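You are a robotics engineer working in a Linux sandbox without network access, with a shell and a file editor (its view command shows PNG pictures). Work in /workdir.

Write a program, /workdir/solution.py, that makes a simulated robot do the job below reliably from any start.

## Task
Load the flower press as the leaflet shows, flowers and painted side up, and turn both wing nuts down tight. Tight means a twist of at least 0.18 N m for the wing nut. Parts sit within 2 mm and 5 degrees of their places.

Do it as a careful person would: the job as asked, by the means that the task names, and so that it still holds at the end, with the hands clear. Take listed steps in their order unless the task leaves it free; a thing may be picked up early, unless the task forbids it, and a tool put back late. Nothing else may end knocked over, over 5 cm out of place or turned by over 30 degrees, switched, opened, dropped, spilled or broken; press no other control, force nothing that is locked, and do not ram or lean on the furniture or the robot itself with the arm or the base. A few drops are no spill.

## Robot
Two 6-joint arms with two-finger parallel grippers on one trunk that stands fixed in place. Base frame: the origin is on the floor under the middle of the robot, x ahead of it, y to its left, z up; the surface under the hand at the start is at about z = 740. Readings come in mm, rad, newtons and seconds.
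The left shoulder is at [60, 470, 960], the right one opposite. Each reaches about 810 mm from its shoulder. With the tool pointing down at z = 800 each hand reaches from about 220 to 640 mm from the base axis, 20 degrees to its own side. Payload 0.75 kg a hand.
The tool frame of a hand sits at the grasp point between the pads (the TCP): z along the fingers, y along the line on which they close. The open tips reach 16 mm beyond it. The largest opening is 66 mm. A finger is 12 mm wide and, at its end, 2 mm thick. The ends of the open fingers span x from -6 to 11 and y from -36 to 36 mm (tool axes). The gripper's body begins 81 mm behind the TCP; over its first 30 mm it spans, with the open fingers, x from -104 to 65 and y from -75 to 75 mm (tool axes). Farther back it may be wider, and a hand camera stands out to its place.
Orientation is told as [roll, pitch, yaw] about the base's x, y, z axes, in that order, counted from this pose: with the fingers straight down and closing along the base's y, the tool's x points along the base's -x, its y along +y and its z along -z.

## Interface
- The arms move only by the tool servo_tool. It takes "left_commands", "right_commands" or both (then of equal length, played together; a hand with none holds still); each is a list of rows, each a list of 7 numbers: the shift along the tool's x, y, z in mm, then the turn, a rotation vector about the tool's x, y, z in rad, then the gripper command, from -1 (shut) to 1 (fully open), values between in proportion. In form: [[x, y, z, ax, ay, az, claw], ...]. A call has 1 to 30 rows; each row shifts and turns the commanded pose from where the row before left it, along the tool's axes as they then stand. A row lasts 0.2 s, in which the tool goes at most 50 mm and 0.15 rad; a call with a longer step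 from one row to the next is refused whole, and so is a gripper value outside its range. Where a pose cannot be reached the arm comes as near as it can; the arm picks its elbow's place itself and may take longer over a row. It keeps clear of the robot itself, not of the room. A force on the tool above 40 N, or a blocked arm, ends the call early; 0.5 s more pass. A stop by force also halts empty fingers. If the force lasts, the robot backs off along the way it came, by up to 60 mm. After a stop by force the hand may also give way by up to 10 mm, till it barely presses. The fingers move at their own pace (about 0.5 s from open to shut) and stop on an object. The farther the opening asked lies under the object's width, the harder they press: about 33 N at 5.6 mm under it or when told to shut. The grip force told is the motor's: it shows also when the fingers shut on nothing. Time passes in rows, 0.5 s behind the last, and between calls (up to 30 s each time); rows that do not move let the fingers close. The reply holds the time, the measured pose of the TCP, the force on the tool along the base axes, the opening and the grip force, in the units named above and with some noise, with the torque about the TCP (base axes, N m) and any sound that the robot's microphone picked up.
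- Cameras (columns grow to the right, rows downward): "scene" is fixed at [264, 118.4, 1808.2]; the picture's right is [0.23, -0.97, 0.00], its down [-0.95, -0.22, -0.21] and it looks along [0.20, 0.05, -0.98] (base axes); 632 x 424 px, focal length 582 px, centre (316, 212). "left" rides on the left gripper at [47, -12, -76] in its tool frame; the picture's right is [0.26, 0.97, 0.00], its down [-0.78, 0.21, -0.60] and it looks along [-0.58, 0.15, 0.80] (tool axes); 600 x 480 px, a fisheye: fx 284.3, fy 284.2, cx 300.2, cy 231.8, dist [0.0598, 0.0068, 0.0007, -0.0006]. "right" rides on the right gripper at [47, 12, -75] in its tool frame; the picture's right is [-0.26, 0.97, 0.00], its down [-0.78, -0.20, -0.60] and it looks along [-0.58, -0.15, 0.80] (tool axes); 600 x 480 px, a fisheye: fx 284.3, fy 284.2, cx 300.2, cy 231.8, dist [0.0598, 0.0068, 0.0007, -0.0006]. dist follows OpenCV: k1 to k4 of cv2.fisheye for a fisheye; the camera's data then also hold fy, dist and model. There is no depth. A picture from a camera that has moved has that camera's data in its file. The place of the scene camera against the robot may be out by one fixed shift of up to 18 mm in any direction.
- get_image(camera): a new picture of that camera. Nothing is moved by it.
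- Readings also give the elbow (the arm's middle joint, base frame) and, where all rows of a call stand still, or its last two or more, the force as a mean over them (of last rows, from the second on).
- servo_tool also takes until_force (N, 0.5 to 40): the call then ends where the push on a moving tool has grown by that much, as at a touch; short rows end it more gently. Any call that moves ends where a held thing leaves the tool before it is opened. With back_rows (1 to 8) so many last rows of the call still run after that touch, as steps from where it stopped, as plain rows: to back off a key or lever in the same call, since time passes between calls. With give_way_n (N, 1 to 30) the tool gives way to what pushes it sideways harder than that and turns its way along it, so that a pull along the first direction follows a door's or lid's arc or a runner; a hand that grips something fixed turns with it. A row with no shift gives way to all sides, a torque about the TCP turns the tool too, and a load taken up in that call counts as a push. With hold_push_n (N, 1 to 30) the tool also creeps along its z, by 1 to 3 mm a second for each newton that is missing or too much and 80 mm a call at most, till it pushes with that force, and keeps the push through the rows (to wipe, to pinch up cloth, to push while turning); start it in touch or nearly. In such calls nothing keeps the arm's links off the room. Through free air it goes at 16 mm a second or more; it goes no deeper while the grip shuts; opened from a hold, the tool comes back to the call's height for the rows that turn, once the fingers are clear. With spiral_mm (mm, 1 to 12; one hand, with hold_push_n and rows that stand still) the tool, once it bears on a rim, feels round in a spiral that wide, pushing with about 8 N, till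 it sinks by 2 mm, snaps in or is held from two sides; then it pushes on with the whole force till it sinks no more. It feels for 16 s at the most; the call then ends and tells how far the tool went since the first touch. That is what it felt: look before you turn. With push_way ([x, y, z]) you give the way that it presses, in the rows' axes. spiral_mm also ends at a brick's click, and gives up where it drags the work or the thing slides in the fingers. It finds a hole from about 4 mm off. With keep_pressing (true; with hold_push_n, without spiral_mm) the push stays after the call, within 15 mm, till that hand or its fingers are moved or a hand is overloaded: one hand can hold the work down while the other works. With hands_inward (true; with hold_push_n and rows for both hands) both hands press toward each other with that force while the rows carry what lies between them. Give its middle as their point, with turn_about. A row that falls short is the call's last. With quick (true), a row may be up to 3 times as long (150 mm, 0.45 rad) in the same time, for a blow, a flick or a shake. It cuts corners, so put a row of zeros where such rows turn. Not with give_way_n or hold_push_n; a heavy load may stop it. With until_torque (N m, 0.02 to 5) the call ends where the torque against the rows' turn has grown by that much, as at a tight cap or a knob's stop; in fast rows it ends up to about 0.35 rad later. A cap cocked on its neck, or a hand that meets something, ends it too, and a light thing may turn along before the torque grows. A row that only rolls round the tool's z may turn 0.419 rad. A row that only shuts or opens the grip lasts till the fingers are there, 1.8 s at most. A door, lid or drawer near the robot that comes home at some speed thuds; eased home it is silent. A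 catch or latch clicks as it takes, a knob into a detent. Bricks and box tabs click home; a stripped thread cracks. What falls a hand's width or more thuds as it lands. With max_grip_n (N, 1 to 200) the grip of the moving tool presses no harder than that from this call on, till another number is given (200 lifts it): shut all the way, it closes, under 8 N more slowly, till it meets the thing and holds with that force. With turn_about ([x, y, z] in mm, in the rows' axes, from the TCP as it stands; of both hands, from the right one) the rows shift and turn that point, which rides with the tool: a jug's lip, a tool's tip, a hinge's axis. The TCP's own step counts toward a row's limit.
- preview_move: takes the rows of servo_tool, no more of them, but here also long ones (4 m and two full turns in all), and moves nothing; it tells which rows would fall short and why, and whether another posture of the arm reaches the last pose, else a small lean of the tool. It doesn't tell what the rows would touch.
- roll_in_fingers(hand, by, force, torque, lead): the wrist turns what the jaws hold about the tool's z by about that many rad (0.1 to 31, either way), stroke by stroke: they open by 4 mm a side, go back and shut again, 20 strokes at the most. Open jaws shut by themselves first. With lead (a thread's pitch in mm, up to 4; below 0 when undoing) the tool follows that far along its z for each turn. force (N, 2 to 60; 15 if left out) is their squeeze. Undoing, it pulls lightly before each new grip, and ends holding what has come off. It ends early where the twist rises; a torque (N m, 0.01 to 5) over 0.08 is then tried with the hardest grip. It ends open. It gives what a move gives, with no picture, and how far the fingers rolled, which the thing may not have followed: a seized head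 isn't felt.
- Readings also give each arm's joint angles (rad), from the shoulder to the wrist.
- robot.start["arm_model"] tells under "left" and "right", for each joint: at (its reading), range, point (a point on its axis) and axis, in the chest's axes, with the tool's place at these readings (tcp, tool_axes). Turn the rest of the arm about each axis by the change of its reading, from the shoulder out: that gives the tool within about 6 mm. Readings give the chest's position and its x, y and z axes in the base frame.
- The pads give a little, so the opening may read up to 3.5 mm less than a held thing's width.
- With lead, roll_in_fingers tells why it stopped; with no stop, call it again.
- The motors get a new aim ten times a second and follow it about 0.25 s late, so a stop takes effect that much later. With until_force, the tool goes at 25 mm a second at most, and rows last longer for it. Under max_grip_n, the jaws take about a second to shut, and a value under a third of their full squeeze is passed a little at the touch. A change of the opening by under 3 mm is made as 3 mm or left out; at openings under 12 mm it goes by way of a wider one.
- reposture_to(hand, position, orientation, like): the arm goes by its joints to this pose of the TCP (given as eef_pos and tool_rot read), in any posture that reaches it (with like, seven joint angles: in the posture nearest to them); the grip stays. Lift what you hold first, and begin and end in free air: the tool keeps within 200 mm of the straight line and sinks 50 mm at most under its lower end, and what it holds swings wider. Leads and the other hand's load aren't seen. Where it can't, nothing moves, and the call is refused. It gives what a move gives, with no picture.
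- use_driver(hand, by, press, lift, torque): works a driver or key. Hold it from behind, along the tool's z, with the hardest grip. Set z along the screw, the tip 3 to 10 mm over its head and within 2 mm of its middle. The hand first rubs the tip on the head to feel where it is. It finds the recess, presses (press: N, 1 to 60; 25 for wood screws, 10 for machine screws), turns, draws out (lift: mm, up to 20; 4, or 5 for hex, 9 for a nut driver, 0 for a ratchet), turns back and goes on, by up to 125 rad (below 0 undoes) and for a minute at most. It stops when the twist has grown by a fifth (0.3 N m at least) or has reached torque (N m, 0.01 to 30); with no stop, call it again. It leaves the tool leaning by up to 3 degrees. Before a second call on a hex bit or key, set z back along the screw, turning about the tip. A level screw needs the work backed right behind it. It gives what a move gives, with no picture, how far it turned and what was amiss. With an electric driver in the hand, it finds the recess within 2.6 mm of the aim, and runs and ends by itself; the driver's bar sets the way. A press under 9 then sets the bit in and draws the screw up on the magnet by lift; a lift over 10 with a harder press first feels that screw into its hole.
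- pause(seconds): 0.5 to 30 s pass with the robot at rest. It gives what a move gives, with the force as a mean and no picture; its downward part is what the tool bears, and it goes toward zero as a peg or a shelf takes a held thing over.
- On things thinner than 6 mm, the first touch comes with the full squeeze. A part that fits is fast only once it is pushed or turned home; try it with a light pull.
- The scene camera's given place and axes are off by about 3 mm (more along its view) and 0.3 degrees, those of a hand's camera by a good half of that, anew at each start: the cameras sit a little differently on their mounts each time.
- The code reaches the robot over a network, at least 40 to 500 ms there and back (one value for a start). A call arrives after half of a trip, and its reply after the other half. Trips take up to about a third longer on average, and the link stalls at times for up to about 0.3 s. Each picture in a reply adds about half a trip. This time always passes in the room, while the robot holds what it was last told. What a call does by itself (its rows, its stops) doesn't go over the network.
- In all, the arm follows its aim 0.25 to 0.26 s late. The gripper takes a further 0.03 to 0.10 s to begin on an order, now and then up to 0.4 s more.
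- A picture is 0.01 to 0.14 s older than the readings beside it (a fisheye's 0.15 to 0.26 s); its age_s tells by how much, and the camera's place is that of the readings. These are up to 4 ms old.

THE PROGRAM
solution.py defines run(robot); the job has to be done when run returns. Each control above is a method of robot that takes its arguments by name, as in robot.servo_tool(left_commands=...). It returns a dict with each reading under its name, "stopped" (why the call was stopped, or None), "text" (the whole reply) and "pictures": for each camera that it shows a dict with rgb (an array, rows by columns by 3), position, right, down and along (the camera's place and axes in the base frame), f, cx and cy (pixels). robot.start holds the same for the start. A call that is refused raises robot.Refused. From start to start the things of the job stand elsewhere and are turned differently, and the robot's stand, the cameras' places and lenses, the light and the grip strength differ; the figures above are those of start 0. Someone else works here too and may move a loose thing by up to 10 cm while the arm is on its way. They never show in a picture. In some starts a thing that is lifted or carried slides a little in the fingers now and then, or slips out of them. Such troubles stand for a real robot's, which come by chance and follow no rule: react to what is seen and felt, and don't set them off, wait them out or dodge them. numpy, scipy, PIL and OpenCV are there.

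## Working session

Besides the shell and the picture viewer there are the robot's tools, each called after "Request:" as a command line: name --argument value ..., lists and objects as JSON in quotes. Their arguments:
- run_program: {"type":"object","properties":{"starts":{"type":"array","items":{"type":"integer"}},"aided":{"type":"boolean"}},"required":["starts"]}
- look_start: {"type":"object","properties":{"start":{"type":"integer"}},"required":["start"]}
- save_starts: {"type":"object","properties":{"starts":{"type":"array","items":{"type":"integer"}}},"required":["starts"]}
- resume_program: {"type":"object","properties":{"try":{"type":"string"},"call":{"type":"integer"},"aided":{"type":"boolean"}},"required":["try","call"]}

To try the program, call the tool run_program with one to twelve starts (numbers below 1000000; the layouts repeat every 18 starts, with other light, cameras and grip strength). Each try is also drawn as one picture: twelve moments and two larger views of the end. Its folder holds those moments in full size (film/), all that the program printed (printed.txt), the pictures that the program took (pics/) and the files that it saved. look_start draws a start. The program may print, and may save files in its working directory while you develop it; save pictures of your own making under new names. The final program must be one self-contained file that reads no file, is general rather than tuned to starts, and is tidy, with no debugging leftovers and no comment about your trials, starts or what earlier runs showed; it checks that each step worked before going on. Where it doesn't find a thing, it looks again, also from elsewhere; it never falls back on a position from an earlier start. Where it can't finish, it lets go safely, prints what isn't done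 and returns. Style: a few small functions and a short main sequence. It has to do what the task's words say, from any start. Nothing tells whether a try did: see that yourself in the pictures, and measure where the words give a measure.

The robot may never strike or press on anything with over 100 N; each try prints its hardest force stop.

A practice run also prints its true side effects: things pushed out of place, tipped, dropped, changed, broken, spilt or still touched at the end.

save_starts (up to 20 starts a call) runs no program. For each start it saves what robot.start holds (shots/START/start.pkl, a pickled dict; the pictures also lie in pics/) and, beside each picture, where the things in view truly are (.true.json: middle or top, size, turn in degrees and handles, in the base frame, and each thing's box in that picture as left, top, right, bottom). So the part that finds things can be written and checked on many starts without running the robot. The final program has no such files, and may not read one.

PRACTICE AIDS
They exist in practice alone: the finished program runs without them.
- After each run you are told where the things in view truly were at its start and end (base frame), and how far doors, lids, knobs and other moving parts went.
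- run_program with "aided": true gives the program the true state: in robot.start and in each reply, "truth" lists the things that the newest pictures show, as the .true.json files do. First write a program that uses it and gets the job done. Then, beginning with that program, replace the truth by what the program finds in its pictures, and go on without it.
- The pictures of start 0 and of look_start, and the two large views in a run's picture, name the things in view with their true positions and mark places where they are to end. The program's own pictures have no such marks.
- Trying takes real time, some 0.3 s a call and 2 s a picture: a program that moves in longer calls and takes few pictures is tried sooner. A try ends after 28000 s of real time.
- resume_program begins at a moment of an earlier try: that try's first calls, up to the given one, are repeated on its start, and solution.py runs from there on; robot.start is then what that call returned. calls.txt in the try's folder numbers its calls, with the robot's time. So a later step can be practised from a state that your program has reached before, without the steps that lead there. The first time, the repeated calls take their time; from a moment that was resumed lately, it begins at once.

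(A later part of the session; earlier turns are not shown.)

```bash
cd /workdir && ls && wc -l src/* && cat build.sh
```

```text
a1.py
a10.py
a100.py
a101.py
a102.py
a103.py
a104.py
a105.py
a106.py
a11.py
a12.py
a13.py
a14.py
a15.py
a16.py
a17.py
a18.py
a19.py
a2.py
a20.py
a21.py
a22.py
a23.py
a24.py
a25.py
a26.py
a27.py
a28.py
a29.py
a3.py
a30.py
a31.py
a32.py
a33.py
a4.py
a40.py
a41.py
a42.py
a43.py
a44.py
a45.py
a46.py
a47.py
a48.py
a49.py
a5.py
a50.py
a51.py
a52.py
a53.py
a54.py
a6.py
a60.py
a61.py
a62.py
a63.py
a64.py
a65.py
a66.py
a67.py
a68.py
a69.py
a7.py
a70.py
a71.py
a72.py
a73.py
a74.py
a75.py
a76.py
a77.py
a78.py
a79.py
a8.py
a80.py
a81.py
a82.py
a83.py
a84.py
a85.py
a86.py
a87.py
a88.py
a89.py
a9.py
a90.py
a91.py
a92.py
a93.py
a94.py
a95.py
a96.py
a97.py
a98.py
a99.py
bolts_add_washer.pkl
bolts_start_nut.pkl
build.sh
cal.pkl
cal2.pkl
dev.py
dev2.py
ed.py
exp
mont.py
nuts1.pkl
o1
o1.txt
o2
o2.txt
o_surv1.pkl.txt
o_surv2.pkl.txt
onbolt.pkl
p1.py
p2.py
p3.py
p4.py
p5.py
p6.py
p7.py
p8.py
pairs.pkl
pairs_res0.pkl
pairs_res1.pkl
pics
r0.pkl
r1.pkl
refits.pkl
reh.pkl
runs
shots
show.py
sight.pkl
sight_015_1.pkl
sight_015_13.pkl
solution.py
src
src_027
src_v1
start0
surv1.pkl
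surv2.pkl
sweeps.pkl
tab.py
vis0.py
z0.npy
z1.npy
   27 src/a0_const.py
   73 src/a_geom.py
  206 src/c_see.py
  177 src/d_find.py
  185 src/e_arm.py
  174 src/f_survey.py
  166 src/g_plan.py
  242 src/h_skills.py
  141 src/i_steps.py
   44 src/j_main.py
 1435 total
#!/bin/sh
cd /workdir; cat src/a_geom.py src/a0_const.py src/c_see.py src/d_find.py src/e_arm.py src/f_survey.py src/g_plan.py src/h_skills.py src/i_steps.py src/j_main.py exp/dbg.py "$@" > solution.py
```

```bash
cd /workdir && cat src/a_geom.py src/a0_const.py src/c_see.py
```

```text
from collections import Counter
from contextlib import suppress
from itertools import product

import cv2
import numpy as np
from scipy.spatial.transform import Rotation

inv = np.linalg.inv
norm = np.linalg.norm


def frame(R=np.eye(3), p=(0, 0, 0)):
    M = np.eye(4)
    M[:3, :3], M[:3, 3] = R, p
    return M


def shift(x=0, y=0, z=0):
    return frame(p=(x, y, z))


def turn(axis, angle):
    c, s = np.cos(angle), np.sin(angle)
    i, j = {"x": (1, 2), "y": (2, 0), "z": (0, 1)}[axis]
    M = np.eye(4)
    M[i, i], M[i, j], M[j, i], M[j, j] = c, -s, s, c
    return M


def twist(v):
    return frame(cv2.Rodrigues(np.array(v[3:], float))[0], v[:3])


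def untwist(M):
    R = M[:3, :3]
    sine = np.array([R[2, 1] - R[1, 2], R[0, 2] - R[2, 0], R[1, 0] - R[0, 1]]) / 2
    return np.concatenate([M[:3, 3], sine * np.arctan2(norm(sine), (np.trace(R) - 1) / 2) / (norm(sine) + 1e-18)])


def place(M, points):
    return np.asarray(points, float) @ M[:3, :3].T + M[:3, 3]


def flat(x, y, z, yaw):
    return shift(x, y, z) @ turn("z", yaw)


def heading(M):
    return np.arctan2(M[1, 0], M[0, 0])


DOWN = turn("y", np.pi)
SHOULDER = {"left": np.array([60., 470, 960]), "right": np.array([60., -470, 960])}
UPPER, BEND, FORE, HAND = 305.82, 0.19547, 300., 199.75


def forward(side, q):
    """Pose of the TCP for the six joint angles."""
    return (shift(*SHOULDER[side]) @ turn("z", q[0]) @ turn("y", q[1] + BEND) @ shift(z=UPPER)
            @ turn("y", q[2] - BEND) @ shift(z=FORE) @ turn("z", q[3]) @ turn("y", q[4])
            @ turn("z", q[5]) @ shift(z=HAND))


def inverse(side, M):
    """Joint angles for a pose of the TCP; a pose out of reach gives a straight elbow."""
    w = M[:3, 3] - HAND * M[:3, 2] - SHOULDER[side]
    elbow = np.arccos(np.clip((w @ w - UPPER ** 2 - FORE ** 2) / (2 * UPPER * FORE), -1, 1))
    waist = np.arctan2(w[1], w[0])
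    lean = np.arctan2(norm(w[:2]), w[2]) - np.arctan2(FORE * np.sin(elbow), UPPER + FORE * np.cos(elbow))
    W = (turn("z", waist) @ turn("y", lean + elbow)).T @ M
    return np.array([waist, lean - BEND, elbow + BEND, np.arctan2(W[1, 2], W[0, 2]),
                     np.arccos(np.clip(W[2, 2], -1, 1)), np.arctan2(W[2, 1], -W[2, 0])])
TABLE = 740.
BOLTS, BOLT_LENGTH = (-70, 70), 48
LOOSE = (20, 20, 20, .2, .2, .2)
THICKNESS = {"pad": 4, "daisy": 3, "violet": 3, "fern": 3, "board": 12, "base": 14}
MOUNT = {side: frame(Rotation.from_euler("xyz", (-36.65, 0, 90 + 14.83 * s), degrees=True).as_matrix(), (47.1, 12.55 * s, -75.75))
         for side, s in (("left", -1), ("right", 1))}
FINGER = np.array([(7., 0, 16), (-2, 0, 16), (7, 4, 15), (-17, 0, -54), (20, 0, -60), (30, 28, -59), (-36, 41, -81)])
METAL = (.27, .14)
CONTRAST = np.array([(200, -200, 0), (65, 65, -130), (25, 25, 25)], np.float32)
WING = np.array([(5.7, 1.4), (11.3, 3.4), (17, 10.3), (16.3, 17.2), (11.6, 17.8), (8.9, 16.3), (5.3, 8.6)])
RESTING = {"pad": TABLE + 18, "daisy": TABLE + 17, "violet": TABLE + 17, "fern": TABLE + 17, "base": TABLE + 14}
BAND = np.array([3, 18, 6, 3.2, 4.5, 3.9]) * 1e-3
SOFTNESS = np.array([0, 1, .36, 1.12, .49, 1])
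ERRORS = np.array([.02, .015, .015, .04, .03, .05] + [1.5] * 3 + [.004] * 3 + [2.5] * 3 + [.012] * 2)
TRUNK, CLEAR, CELL = 201., 850., 2.5
SHELL = np.array([(x * a, y * b, z) for x, y, z in ((14, 62, -60), (25, 25, -162)) for a in (1, -1) for b in (1, -1)] + [(-94, 0, -149), (56, 0, -80)])
PINCH = np.array([2.5, 0, 11])
LAYERS = ("pad", "daisy", "pad", "violet", "pad", "fern", "pad", "board")
TIGHT, STROKES = .5, 12
RIDGE = TABLE + 16
STANCES = {"nut": [shift(z=z) @ turn("y", pitch) @ turn("z", roll) @ shift(z=-9) for z, pitch, roll in
                   ((9, 0, 0), (7, 1.57, 0), (7, 1.57, .34), (7, 1.57, -.34), (5.6, 2.08, 0))],
           "washer": [shift(z=z) @ turn("y", pitch) for z, pitch in ((2, 0), (6, 0), (16, 0), (4, .25), (10, .6), (12, .95))]}
SMALL_SLACK = {"nut": (3, 3, 1, .02, .02, .1), "washer": (3, 3, 1, .05, .05, .01)}
STACK = sum(THICKNESS[kind] for kind in LAYERS)
FORCE = {"pad": 10, "daisy": 8, "violet": 8, "fern": 8, "board": 25, "base": 200, "washer": 200, "nut": 25}
FAIR = {"pad": .6, "daisy": .6, "violet": .6, "fern": .6, "board": .6, "base": .45, "washer": .42, "nut": .45}


# ---------------------------------------------------------------- pictures

class View:
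    """A picture of a hand camera, and the camera's pose in the frame in which things are sought."""

    def __init__(self, picture, mount, joints, opening):
        self.joints, self.pose = joints, mount
        self.focal, self.centre = np.array([picture["f"], picture["fy"]]), np.array([picture["cx"], picture["cy"]])
        self.lens = np.r_[picture["dist"][::-1], 1]
        self.clear = self.free_of_fingers(picture["rgb"].shape[:2], opening)
        rgb = cv2.GaussianBlur(picture["rgb"].astype(np.float32), (0, 0), .6) + 2
        r, g, b = cv2.split(rgb)
        table = (g > .97 * r) & (g > 1.1 * b) & (g > 50) & (self.clear > 0)
        self.rgb = rgb / np.median(rgb[table] if table.any() else rgb.reshape(-1, 3), 0)

    def free_of_fingers(self, shape, opening):
        rows, columns = np.indices(shape)
        clear = (np.hypot(columns - self.centre[0], rows - self.centre[1]) < 340) & (rows < 410)
        clear = clear.astype(np.uint8)
        share = np.linspace(0, 1, 6)[:, None, None, None]
        hull = (FINGER[:, None] * share + FINGER * (1 - share)).reshape(-1, 3) + (0, opening / 2, 0)
        for sign in (1, -1):
            cv2.fillConvexPoly(clear, cv2.convexHull(self.pixels(np.eye(4), hull * (1, sign, 1)).astype(np.int32)), 0)
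        return cv2.erode(clear, np.ones((7, 7), np.uint8)).astype(np.float32)

    def pixels(self, pose, points):
        p = place(inv(self.pose) @ pose, points)
        off_axis = np.hypot(p[..., 0], p[..., 1]) + 1e-9
        angle = np.arctan2(off_axis, p[..., 2])
        return p[..., :2] * (angle * np.polyval(self.lens, angle ** 2) / off_axis)[..., None] * self.focal + self.centre

    def colours(self, pose, points):
        """For a 2-D array of points: tint (red and blue, against the table's), brightness and whether seen."""
        pixels = self.pixels(pose, points)
        rgb = sample(self.rgb, pixels)
        return tint_of(rgb), rgb[..., 1], sample(self.clear, pixels) > .99


def tint_of(rgb):
    return np.log((rgb[..., ::2] + 1e-3) / (rgb[..., 1:2] + 1e-3))


def grid(half_x, half_y, step):
    x, y = np.meshgrid(np.arange(-half_x, half_x + step / 2, step), np.arange(-half_y, half_y + step / 2, step))
    return np.dstack([x, y, 0 * x])


def sample(image, pixels):
    return cv2.remap(image, pixels.astype(np.float32), None, cv2.INTER_LINEAR)


def ring(centre, radius, count):
    """Outline of a level circle: rows of point, tangent and weight."""
    a = np.linspace(0, 2 * np.pi, count, endpoint=False)
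    return np.c_[centre + radius * np.c_[np.cos(a), np.sin(a), 0 * a], -np.sin(a), np.cos(a), 0 * a, 1 + 0 * a]


def line(start, end, count, weight=1.):
    way = np.subtract(end, start, dtype=float)
    return np.c_[start + np.outer((np.arange(count) + .5) / count, way), np.tile([*way / norm(way), weight], (count, 1))]


def slab(eye, thickness):
    """Outline of a plate whose top is at z = 0; where a side shows, its edges are less distinct."""
    corners = np.array([(1, -1), (1, 1), (-1, 1), (-1, -1), (1, -1)]) * (85, 27)
    sides = []
    for a, b in zip(corners, corners[1:]):
        shows = (eye[:2] - (a + b) / 2) @ (a + b) > 0
        for z in {-thickness * shows, 0 if thickness > 8 else -thickness * shows}:
            sides.append(line((*a, z), (*b, z), 45, .2 if shows else 1))
    return np.vstack(sides)


def plate_outline(thickness):
    return lambda eye: np.vstack([slab(eye, thickness)] + [ring((x, 0, 0), 3.7, 20) for x in BOLTS])


def bolt_outline(eye, x, low):
    """The silhouette of a bolt, anticlockwise: its flanks and the far rim of its chamfered tip."""
    away = np.array([x - eye[0], -eye[1], 0])
    sine, slant = min(3 / norm(away), 1), norm(away) / (eye[2] - BOLT_LENGTH)
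    away /= norm(away)
    left, right = ((x, 0, 0) + 3 * (side * np.sqrt(1 - sine ** 2) * np.cross((0, 0, 1), away) - sine * away) for side in (1, -1))
    rim = ring((x, 0, BOLT_LENGTH - 1), 3, 40)
    outward = (rim[:, :3] - (x, 0, 0)) @ away / 3
    rim[outward * slant > 1, :3] = ring((x, 0, BOLT_LENGTH), 2, 40)[outward * slant > 1, :3]
    foot, top = (0, 0, max(low + 2.5, BOLT_LENGTH - 20)), (0, 0, BOLT_LENGTH - 1.5)
    return np.vstack([line(right + foot, right + top, 12, min(slant, 1)), rim[outward > -sine], line(left + top, left + foot, 12, min(slant, 1))])


def bolts_outline(stack, bolts=BOLTS):
    return lambda eye: np.vstack([bolt_outline(eye, x, stack) for x in bolts])


def press_outline(stack):
    """Outline of the base, whose top is at z = 0, under a stack of some height."""
    return lambda eye: np.vstack([slab(eye, THICKNESS["base"] + stack) + (0, 0, stack, 0, 0, 0, 0), bolts_outline(stack)(eye)])


def washer_outline(eye):
    """Of each of its two walls, the rim that shows against the ground."""
    rows = np.vstack([ring(0, 9, 40), ring(0, 3.5, 20)])
    rows[:, 2] = -2 * ((rows[:, :2] @ eye[:2] > 0) == (np.arange(60) < 40))
    return rows


def nut_outline(eye):
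    """Rims of the hub and of the wings: z is the nut's axis, from its foot, and y runs along the wings."""
    parts, face = [], 1.4 * np.sign(eye[0])
    for z, radius, faces in ((0, 7, eye[2] < 0), (8.3, 6, eye[2] > 8.3)):
        rim = ring((0, 0, z), radius, 24)
        parts += [rim, ring((0, 0, z), 3.4, 16)] if faces else [rim[rim[:, :2] @ eye[:2] > 0]]
    for side in (1, -1):
        for (y, z), (y2, z2) in zip(WING, WING[1:]):
            shows = (z2 - z) * (side * eye[1] - y) > (y2 - y) * (eye[2] - z)
            parts += [line((x, side * y, z), (x, side * y2, z2), 5, .5 if shows else 1) for x in (face, -face)[:1 + shows]]
    rows = np.vstack(parts)
    sight = eye - rows[:, :3]
    x, y, z = (rows[:, :3] + np.arange(1, 26.)[:, None, None] * sight / norm(sight, axis=1, keepdims=True)).T
    hub = (abs(np.hypot(x, y) - 5) < 1.7 - z / 8.3) & (abs(z - 4.15) < 4)
    wing = (abs(x) < 1.2) & np.all([(z2 - z1) * (abs(y) - y1) < (y2 - y1) * (z - z1) for (y1, z1), (y2, z2) in zip(WING, np.roll(WING, -1, 0))], 0)
    return rows[~np.any(hub | wing, 1)]


OUTLINES = {kind: plate_outline(thickness) for kind, thickness in THICKNESS.items()}
OUTLINES.update(base=press_outline(0), washer=washer_outline, nut=nut_outline)


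def project(view, pose, outline):
    """The rows of an outline, their pixels and the directions along them in the picture."""
    rows = outline((inv(pose) @ view.pose)[:3, 3])
    pixels = view.pixels(pose, rows[:, :3])
    along = view.pixels(pose, rows[:, :3] + .1 * rows[:, 3:6]) - pixels
    return rows, pixels, along / (norm(along, axis=1, keepdims=True) + 1e-12)


def trace(view, pose, outline, radius):
    """Finds the edge across each point of an outline, within so many pixels."""
    rows, pixels, along = project(view, pose, outline)
    across = along[:, ::-1] * (-1, 1)
    steps = np.arange(-radius - 1, radius + 1.1, .5)
    spots = pixels[:, None] + across[:, None] * steps[:, None]
    profile = sum(sample(view.rgb, spots + k * along[:, None]) for k in (-1, 0, 1)) @ CONTRAST.T / 3
    slope = norm(profile[:, 2:] - profile[:, :-2], axis=2)
    best = np.argmax(slope[:, 1:-1] * np.exp(-.5 * (steps[2:-2] / radius) ** 2), 1)
    a, b, c = (slope[np.arange(len(rows)), best + k] for k in range(3))
    offset = steps[2 + best] + .5 * np.clip(.5 * (a - c) / np.minimum(a - 2 * b + c, -1e-6), -1, 1)
    seen = sample(view.clear, spots).min(1) > .99
    return rows[seen, :3], (pixels + across * offset[:, None])[seen], across[seen], rows[seen, 6], b[seen] > 4


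def fit(view, guess, outline, slack, radii=(12, 8, 5, 3, 2, 2), pivot=None):
    """Moves a pose until its outline lies on the picture's edges; slack is how far it may shift and turn about a pivot.

    Gives the pose, its information matrix and the share of the visible outline that was matched.
    """
    pivot = guess if pivot is None else pivot
    change, prior, attached = np.zeros(6), np.diag(1 / np.square(slack)), inv(pivot) @ guess

    def misses(change):
        return ((view.pixels(pivot @ twist(change) @ attached, points) - edge) * across).sum(1)

    for radius in radii:
        points, edge, across, worth, found = trace(view, pivot @ twist(change) @ attached, outline, radius)
        slopes = np.stack([misses(change + 1e-4 * e) - misses(change - 1e-4 * e) for e in np.eye(6)], 1) / 2e-4
        for _ in range(3):
            miss = misses(change)
            pull = slopes.T * worth * found / (1 + (miss / (.2 * radius)) ** 2) * (2 / radius) ** 2
            information = pull @ slopes
            change = change - np.linalg.solve(information + prior, pull @ miss + prior @ change)
    return pivot @ twist(change) @ attached, information, worth[found & (abs(misses(change)) < .8)].sum() / (worth.sum() + 8)


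def any_edge(view, spots, across):
    step = np.square((sample(view.rgb, spots + 1.5 * across) - sample(view.rgb, spots - 1.5 * across)) @ CONTRAST.T).sum(2)
    return step / (step + 150)


def outer_edge(view, spots, across):
    """Whether the ground's tint ends just here, as it does at no shadow and at no glint."""
    ground, outer, inner = (tint_of(sample(view.rgb, spots + k * across)) for k in (12, 2, -2))
    return np.exp(-np.square(norm(outer - ground, axis=2) / .15)) - np.exp(-np.square(norm(inner - ground, axis=2) / .15))


def evidence(view, pose, outline, offsets, judge):
    """How much edge a picture shows along an outline, for each of many small shifts of its pose."""
    rows, pixels, along = project(view, pose, outline)
    slopes = [view.pixels(shift(*e) @ pose, rows[:, :3]) - pixels for e in np.eye(3)]
    worth = rows[:, 6] * (sample(view.clear, pixels[None])[0] > .99)
    return judge(view, pixels + np.tensordot(offsets, slopes, 1), along[:, ::-1] * (-1, 1)) @ worth / (worth.sum() + 8)


def seek(view, guesses, outline, slack, span, pivot=None, judge=any_edge, tries=8, radii=(3, 2, 2)):
    """Slides some guesses by up to span mm, level or in a pivot's x and y, and gives the best fit of the likeliest."""
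    step = min(norm(guesses[0][:3, 3] - view.pose[:3, 3]) / 150, span / 6)
    offsets = grid(span, span, step).reshape(-1, 3) @ (np.eye(3) if pivot is None else pivot[:3, :3].T)
    scores = np.array([evidence(view, guess, outline, offsets, judge) for guess in guesses])
    fits = []
    for _ in range(tries):
        which, where = np.unravel_index(scores.argmax(), scores.shape)
        scores[which, norm(offsets - offsets[where], axis=1) < 2.1 * step] = 0
        start = shift(*offsets[where]) @ guesses[which]
        fits.append(fit(view, start, outline, slack, radii, shift(*start[:3, 3]) if pivot is None else pivot))
    return max(fits, key=lambda found: found[2])
```

```bash
cd /workdir && cat src/d_find.py
```

```text
# ---------------------------------------------------------------- finding things

class Thing:
    """A part of the press: its kind, its pose, the information matrix of that pose and how well its outline matched."""

    def __init__(self, kind, pose, information=None, matched=0, stack=0, ground=TABLE):
        self.kind, self.pose, self.information, self.matched = kind, pose, information, matched
        self.stack, self.ground = stack, ground

    def outline(self, eye):
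        return (press_outline(self.stack) if self.stack else OUTLINES[self.kind])(eye)

    def covers(self, point, margin=0):
        return np.all(abs(place(inv(self.pose), point)[:2]) < BOUNDS[self.kind][0, :2] + margin)


def standing(pose):
    """A fitted pose of the base, set level on the table with its x axis to the left."""
    return flat(*pose[:2, 3], RESTING["base"], heading(pose) % np.pi)


def unrolled(pose):
    """A wing nut's pose; if it lies, then turned about its axis until its wings are level."""
    return pose @ turn("z", np.arctan(pose[2, 1] / pose[2, 0])) if pose[2, 2] < .7 else pose


def spot_shapes(mask, seen, step, inner, outer, least):
    """Places and turns at which a map's mask fills one shape and is empty in a rim around it, best first."""
    size = int(norm(outer, axis=1).max() / step) + 1
    angles = np.radians(np.arange(0, 180, 6))
    scores = []
    for angle in angles:
        kernels = np.zeros((2, 2 * size + 1, 2 * size + 1), np.float32)
        for kernel, corners in zip(kernels, (inner, outer)):
            corners = corners @ turn("z", angle)[:2, :2].T / step + size
            cv2.fillPoly(kernel, [np.round(corners * 16).astype(np.int32)], 1, shift=4)
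        kernels[1] -= cv2.dilate(kernels[0], np.ones((5, 5), np.uint8))
        filled, spilt = (cv2.filter2D(np.where(seen, mask, unknown).astype(np.float32), -1, kernel / kernel.sum())
                         for kernel, unknown in zip(kernels, (.6, .3)))
        scores.append(filled - spilt)
    best, which = np.max(scores, 0), np.argmax(scores, 0)
    peaks = np.argwhere((best > least) & (best == cv2.dilate(best, np.ones((size | 1, size | 1), np.uint8))))
    return [(tuple(p), angles[which[tuple(p)]]) for p in sorted(peaks, key=lambda p: -best[tuple(p)])]


def box(half_x, half_y):
    return np.array([(1., 1), (-1, 1), (-1, -1), (1, -1)]) * (half_x, half_y)


def has_bolts(view, pose, stack=0):
    """Whether metal shows where the bolts would stand, on a top that is in view and of another colour."""
    bolts, _, seen = view.colours(pose, [[(bolt, 0, z) for z in np.linspace(max(stack + 3, 10), 45, 18)] for bolt in BOLTS])
    top, _, shown = view.colours(pose @ shift(z=stack), grid(81, 21, 6))
    return (np.sum((norm(bolts - METAL, axis=2) < .17) & seen) > max(.6 * seen.sum(), 10)
            and np.mean((norm(top - METAL, axis=2) > .15) & (norm(top, axis=2) > .17) & shown) > .5)


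def kind_of_plate(view, pose):
    """Tells a plate by the colour of its margin, its flowers and its bolts or holes; None if it is no plate."""
    points = grid(81, 23, 1)
    tint, light, seen = view.colours(pose, points)
    x, y = abs(points[..., 0]), abs(points[..., 1])
    if seen.mean() < .65:
        return None
    margin = seen & (y > 19)
    red, blue = ground = np.median(tint[margin], 0)
    flowers = tint[seen & (x < 55) & (y < 16) & (norm(tint - ground, axis=2) > .25)]
    holes = [light[seen & (np.hypot(points[..., 0] - b, y) < 2.5)] for b in BOLTS]
    holes = [np.median(hole) < .82 * np.median(light[margin]) for hole in holes if len(hole) > 15]
    plain = len(flowers) < 300
    if plain and red > .3 and blue < 0 and has_bolts(view, pose):
        return "base"
    if not holes or not all(holes):
        return None
    if plain:
        return "pad" if red > .3 and blue < 0 else None
    if blue > 0:
        return "fern" if red > .25 else "daisy"
    return "violet" if np.median(flowers[:, 1]) > .4 else "board"


def table_map(view, height, step):
    """The table below a view as a map: its points, their tint, and which of them are well seen."""
    span = min(1.7 * (view.pose[2, 3] - TABLE), 450)
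    points = grid(span, span, step) + (*view.pose[:2, 3], height)
    tint, _, seen = view.colours(np.eye(4), points)
    seen &= (norm(points - view.pose[:3, 3], axis=2) < 2 * (view.pose[2, 3] - TABLE)) & (abs(points[..., 0] - 520) < 330) & (abs(points[..., 1]) < 760)
    x, y, width, height = cv2.boundingRect(seen.astype(np.uint8))
    part = np.s_[max(y - 20, 0):y + height + 20, max(x - 20, 0):x + width + 20]
    return points[part], tint[part], seen[part]


def oblongs(view, height, half_x=85, half_y=27):
    """Places and turns of the oblongs of some size that stand out from the table."""
    points, tint, seen = table_map(view, height, 2.5)
    shapes = spot_shapes(norm(tint, axis=2) > .2, seen, 2.5, box(half_x - 3, half_y - 3), box(half_x + 11, half_y + 11), .42)
    return [(*points[at][:2], yaw) for at, yaw in shapes]


def find_press(view, stack):
    """The base, standing level with a stack of some height on it."""
    found = []
    for x, y, yaw in oblongs(view, RESTING["base"] + stack / 2):
        guesses = [flat(x, y, RESTING["base"], yaw + more) for more in (-.05, 0, .05)]
        pose, information, matched = seek(view, guesses, press_outline(stack), (15, 15, 1, .003, .003, .2), 12, radii=(6, 3, 2, 2))
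        if matched > .6 and has_bolts(view, pose, stack):
            found.append(Thing("base", standing(pose), information, matched, stack))
    return found


def find_plates(view):
    plates = []
    for x, y, yaw in oblongs(view, TABLE + 16):
        pose = fit(view, flat(x, y, TABLE + 16, yaw), OUTLINES["pad"], LOOSE)[0]
        kind = kind_of_plate(view, pose)
        if kind:
            level = flat(x, y, RESTING.get(kind, TABLE + 12), heading(pose))
            pose, information, matched = max((fit(view, start, OUTLINES[kind], LOOSE, (8, 5, 3, 2, 2)) for start in (pose, level)), key=lambda found: found[2])
            if matched > (.6 if kind == "base" else .7) and all(norm(pose[:3, 3] - other.pose[:3, 3]) > 30 for other in plates):
                plates.append(Thing(kind, pose, information, matched))
    return plates


def metal_spots(view, ground=TABLE):
    """Small patches of metal that lie at some height within the table's bounds: their areas and places."""
    points, tint, seen = table_map(view, ground + 10, 1.25)
    bare = (norm(tint, axis=2) < .17) & seen
    metal = (norm(tint - METAL, axis=2) < .15) & seen & ~bare
    radius = norm(grid(32.5, 32.5, 1.25), axis=2)
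    area = cv2.filter2D(metal * 1., -1, np.clip(1 - (radius / 20) ** 2, 0, 1)) - cv2.filter2D(np.where(seen, metal, .1), -1, 1. * (abs(radius - 27) < 5))
    within = cv2.erode(bare.astype(np.uint8), np.ones((11, 11), np.uint8))
    if within.any():
        cv2.fillConvexPoly(within, cv2.convexHull(cv2.findNonZero(within)), 1)
    peaks = (area > 25) & (area == cv2.dilate(area, np.ones((21, 21), np.uint8))) & (within > 0) & (abs(points[..., 0] - 473) < 257)
    return list(zip(area[peaks], points[peaks]))


def turn_washer(view, pose):
    """A washer's pose with the y axis where fingers find room: across the ridge that bears it, or else beside the ridge."""
    if pose[2, 2] < .985:
        return pose @ turn("z", np.arctan2(pose[2, 1], pose[2, 0]))
    yaw = next((yaw for *rest, yaw in oblongs(view, TABLE + 4, 39, 20) if norm(rest - pose[:2, 3]) < 60), 0)
    return flat(*pose[:3, 3], yaw + np.pi / 2 * (pose[2, 3] > RIDGE - 5))


def metal_share(view, kind, pose):
    """How much of a washer's face, or of a wing nut's hub, shows as metal while the ground about it does not."""
    body = ring((0, 0, 0), 6.2, 24) if kind == "washer" else ring((0, 0, 8 if pose[2, 2] > .7 else 4), 4.7, 24)
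    points = np.stack([place(pose, body[:, :3]), ring(place(pose, body[:, :3].mean(0)), 24, 24)[:, :3]])
    tint, _, seen = view.colours(np.eye(4), points)
    inside, outside = np.mean((norm(tint - METAL, axis=2) < .2) & (norm(tint, axis=2) > .12) & seen, 1)
    return inside * min(1.3 - outside, 1)


def small_guesses(view, point):
    """The ways in which a wing nut or a washer may lie about a point 10 mm above its ground, fitted to a near view."""
    spots = [spot for _, spot in metal_spots(view, point[2] - 10) if norm(spot[:2] - point[:2]) < 30]
    for spot, kind in product(spots, STANCES):
        for stance in STANCES[kind]:
            step = 10 if kind == "nut" else 30 if stance[2, 2] < 1 else 360
            guesses = [flat(*spot - (0, 0, 10), yaw) @ stance for yaw in np.radians(np.arange(0, 360, step))]
            pose, _, matched = seek(view, guesses, OUTLINES[kind], SMALL_SLACK[kind], 8, tries=5)
            if matched * metal_share(view, kind, pose) > .3:
                yield Thing(kind, pose, matched=matched * metal_share(view, kind, pose), ground=point[2] - 10)


def confirm_small(view, guesses):
    """The guess that a view from another side bears out best; None if it bears out none."""
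    for thing in guesses:
        pose, _, matched = seek(view, [thing.pose], thing.outline, SMALL_SLACK[thing.kind], 4, tries=3)
        thing.matched = np.sqrt(thing.matched * matched * metal_share(view, thing.kind, pose))
    thing = max(guesses, key=lambda thing: thing.matched)
    if thing.matched > .43:
        thing.pose = turn_washer(view, thing.pose) if thing.kind == "washer" else unrolled(thing.pose)
        return thing
```

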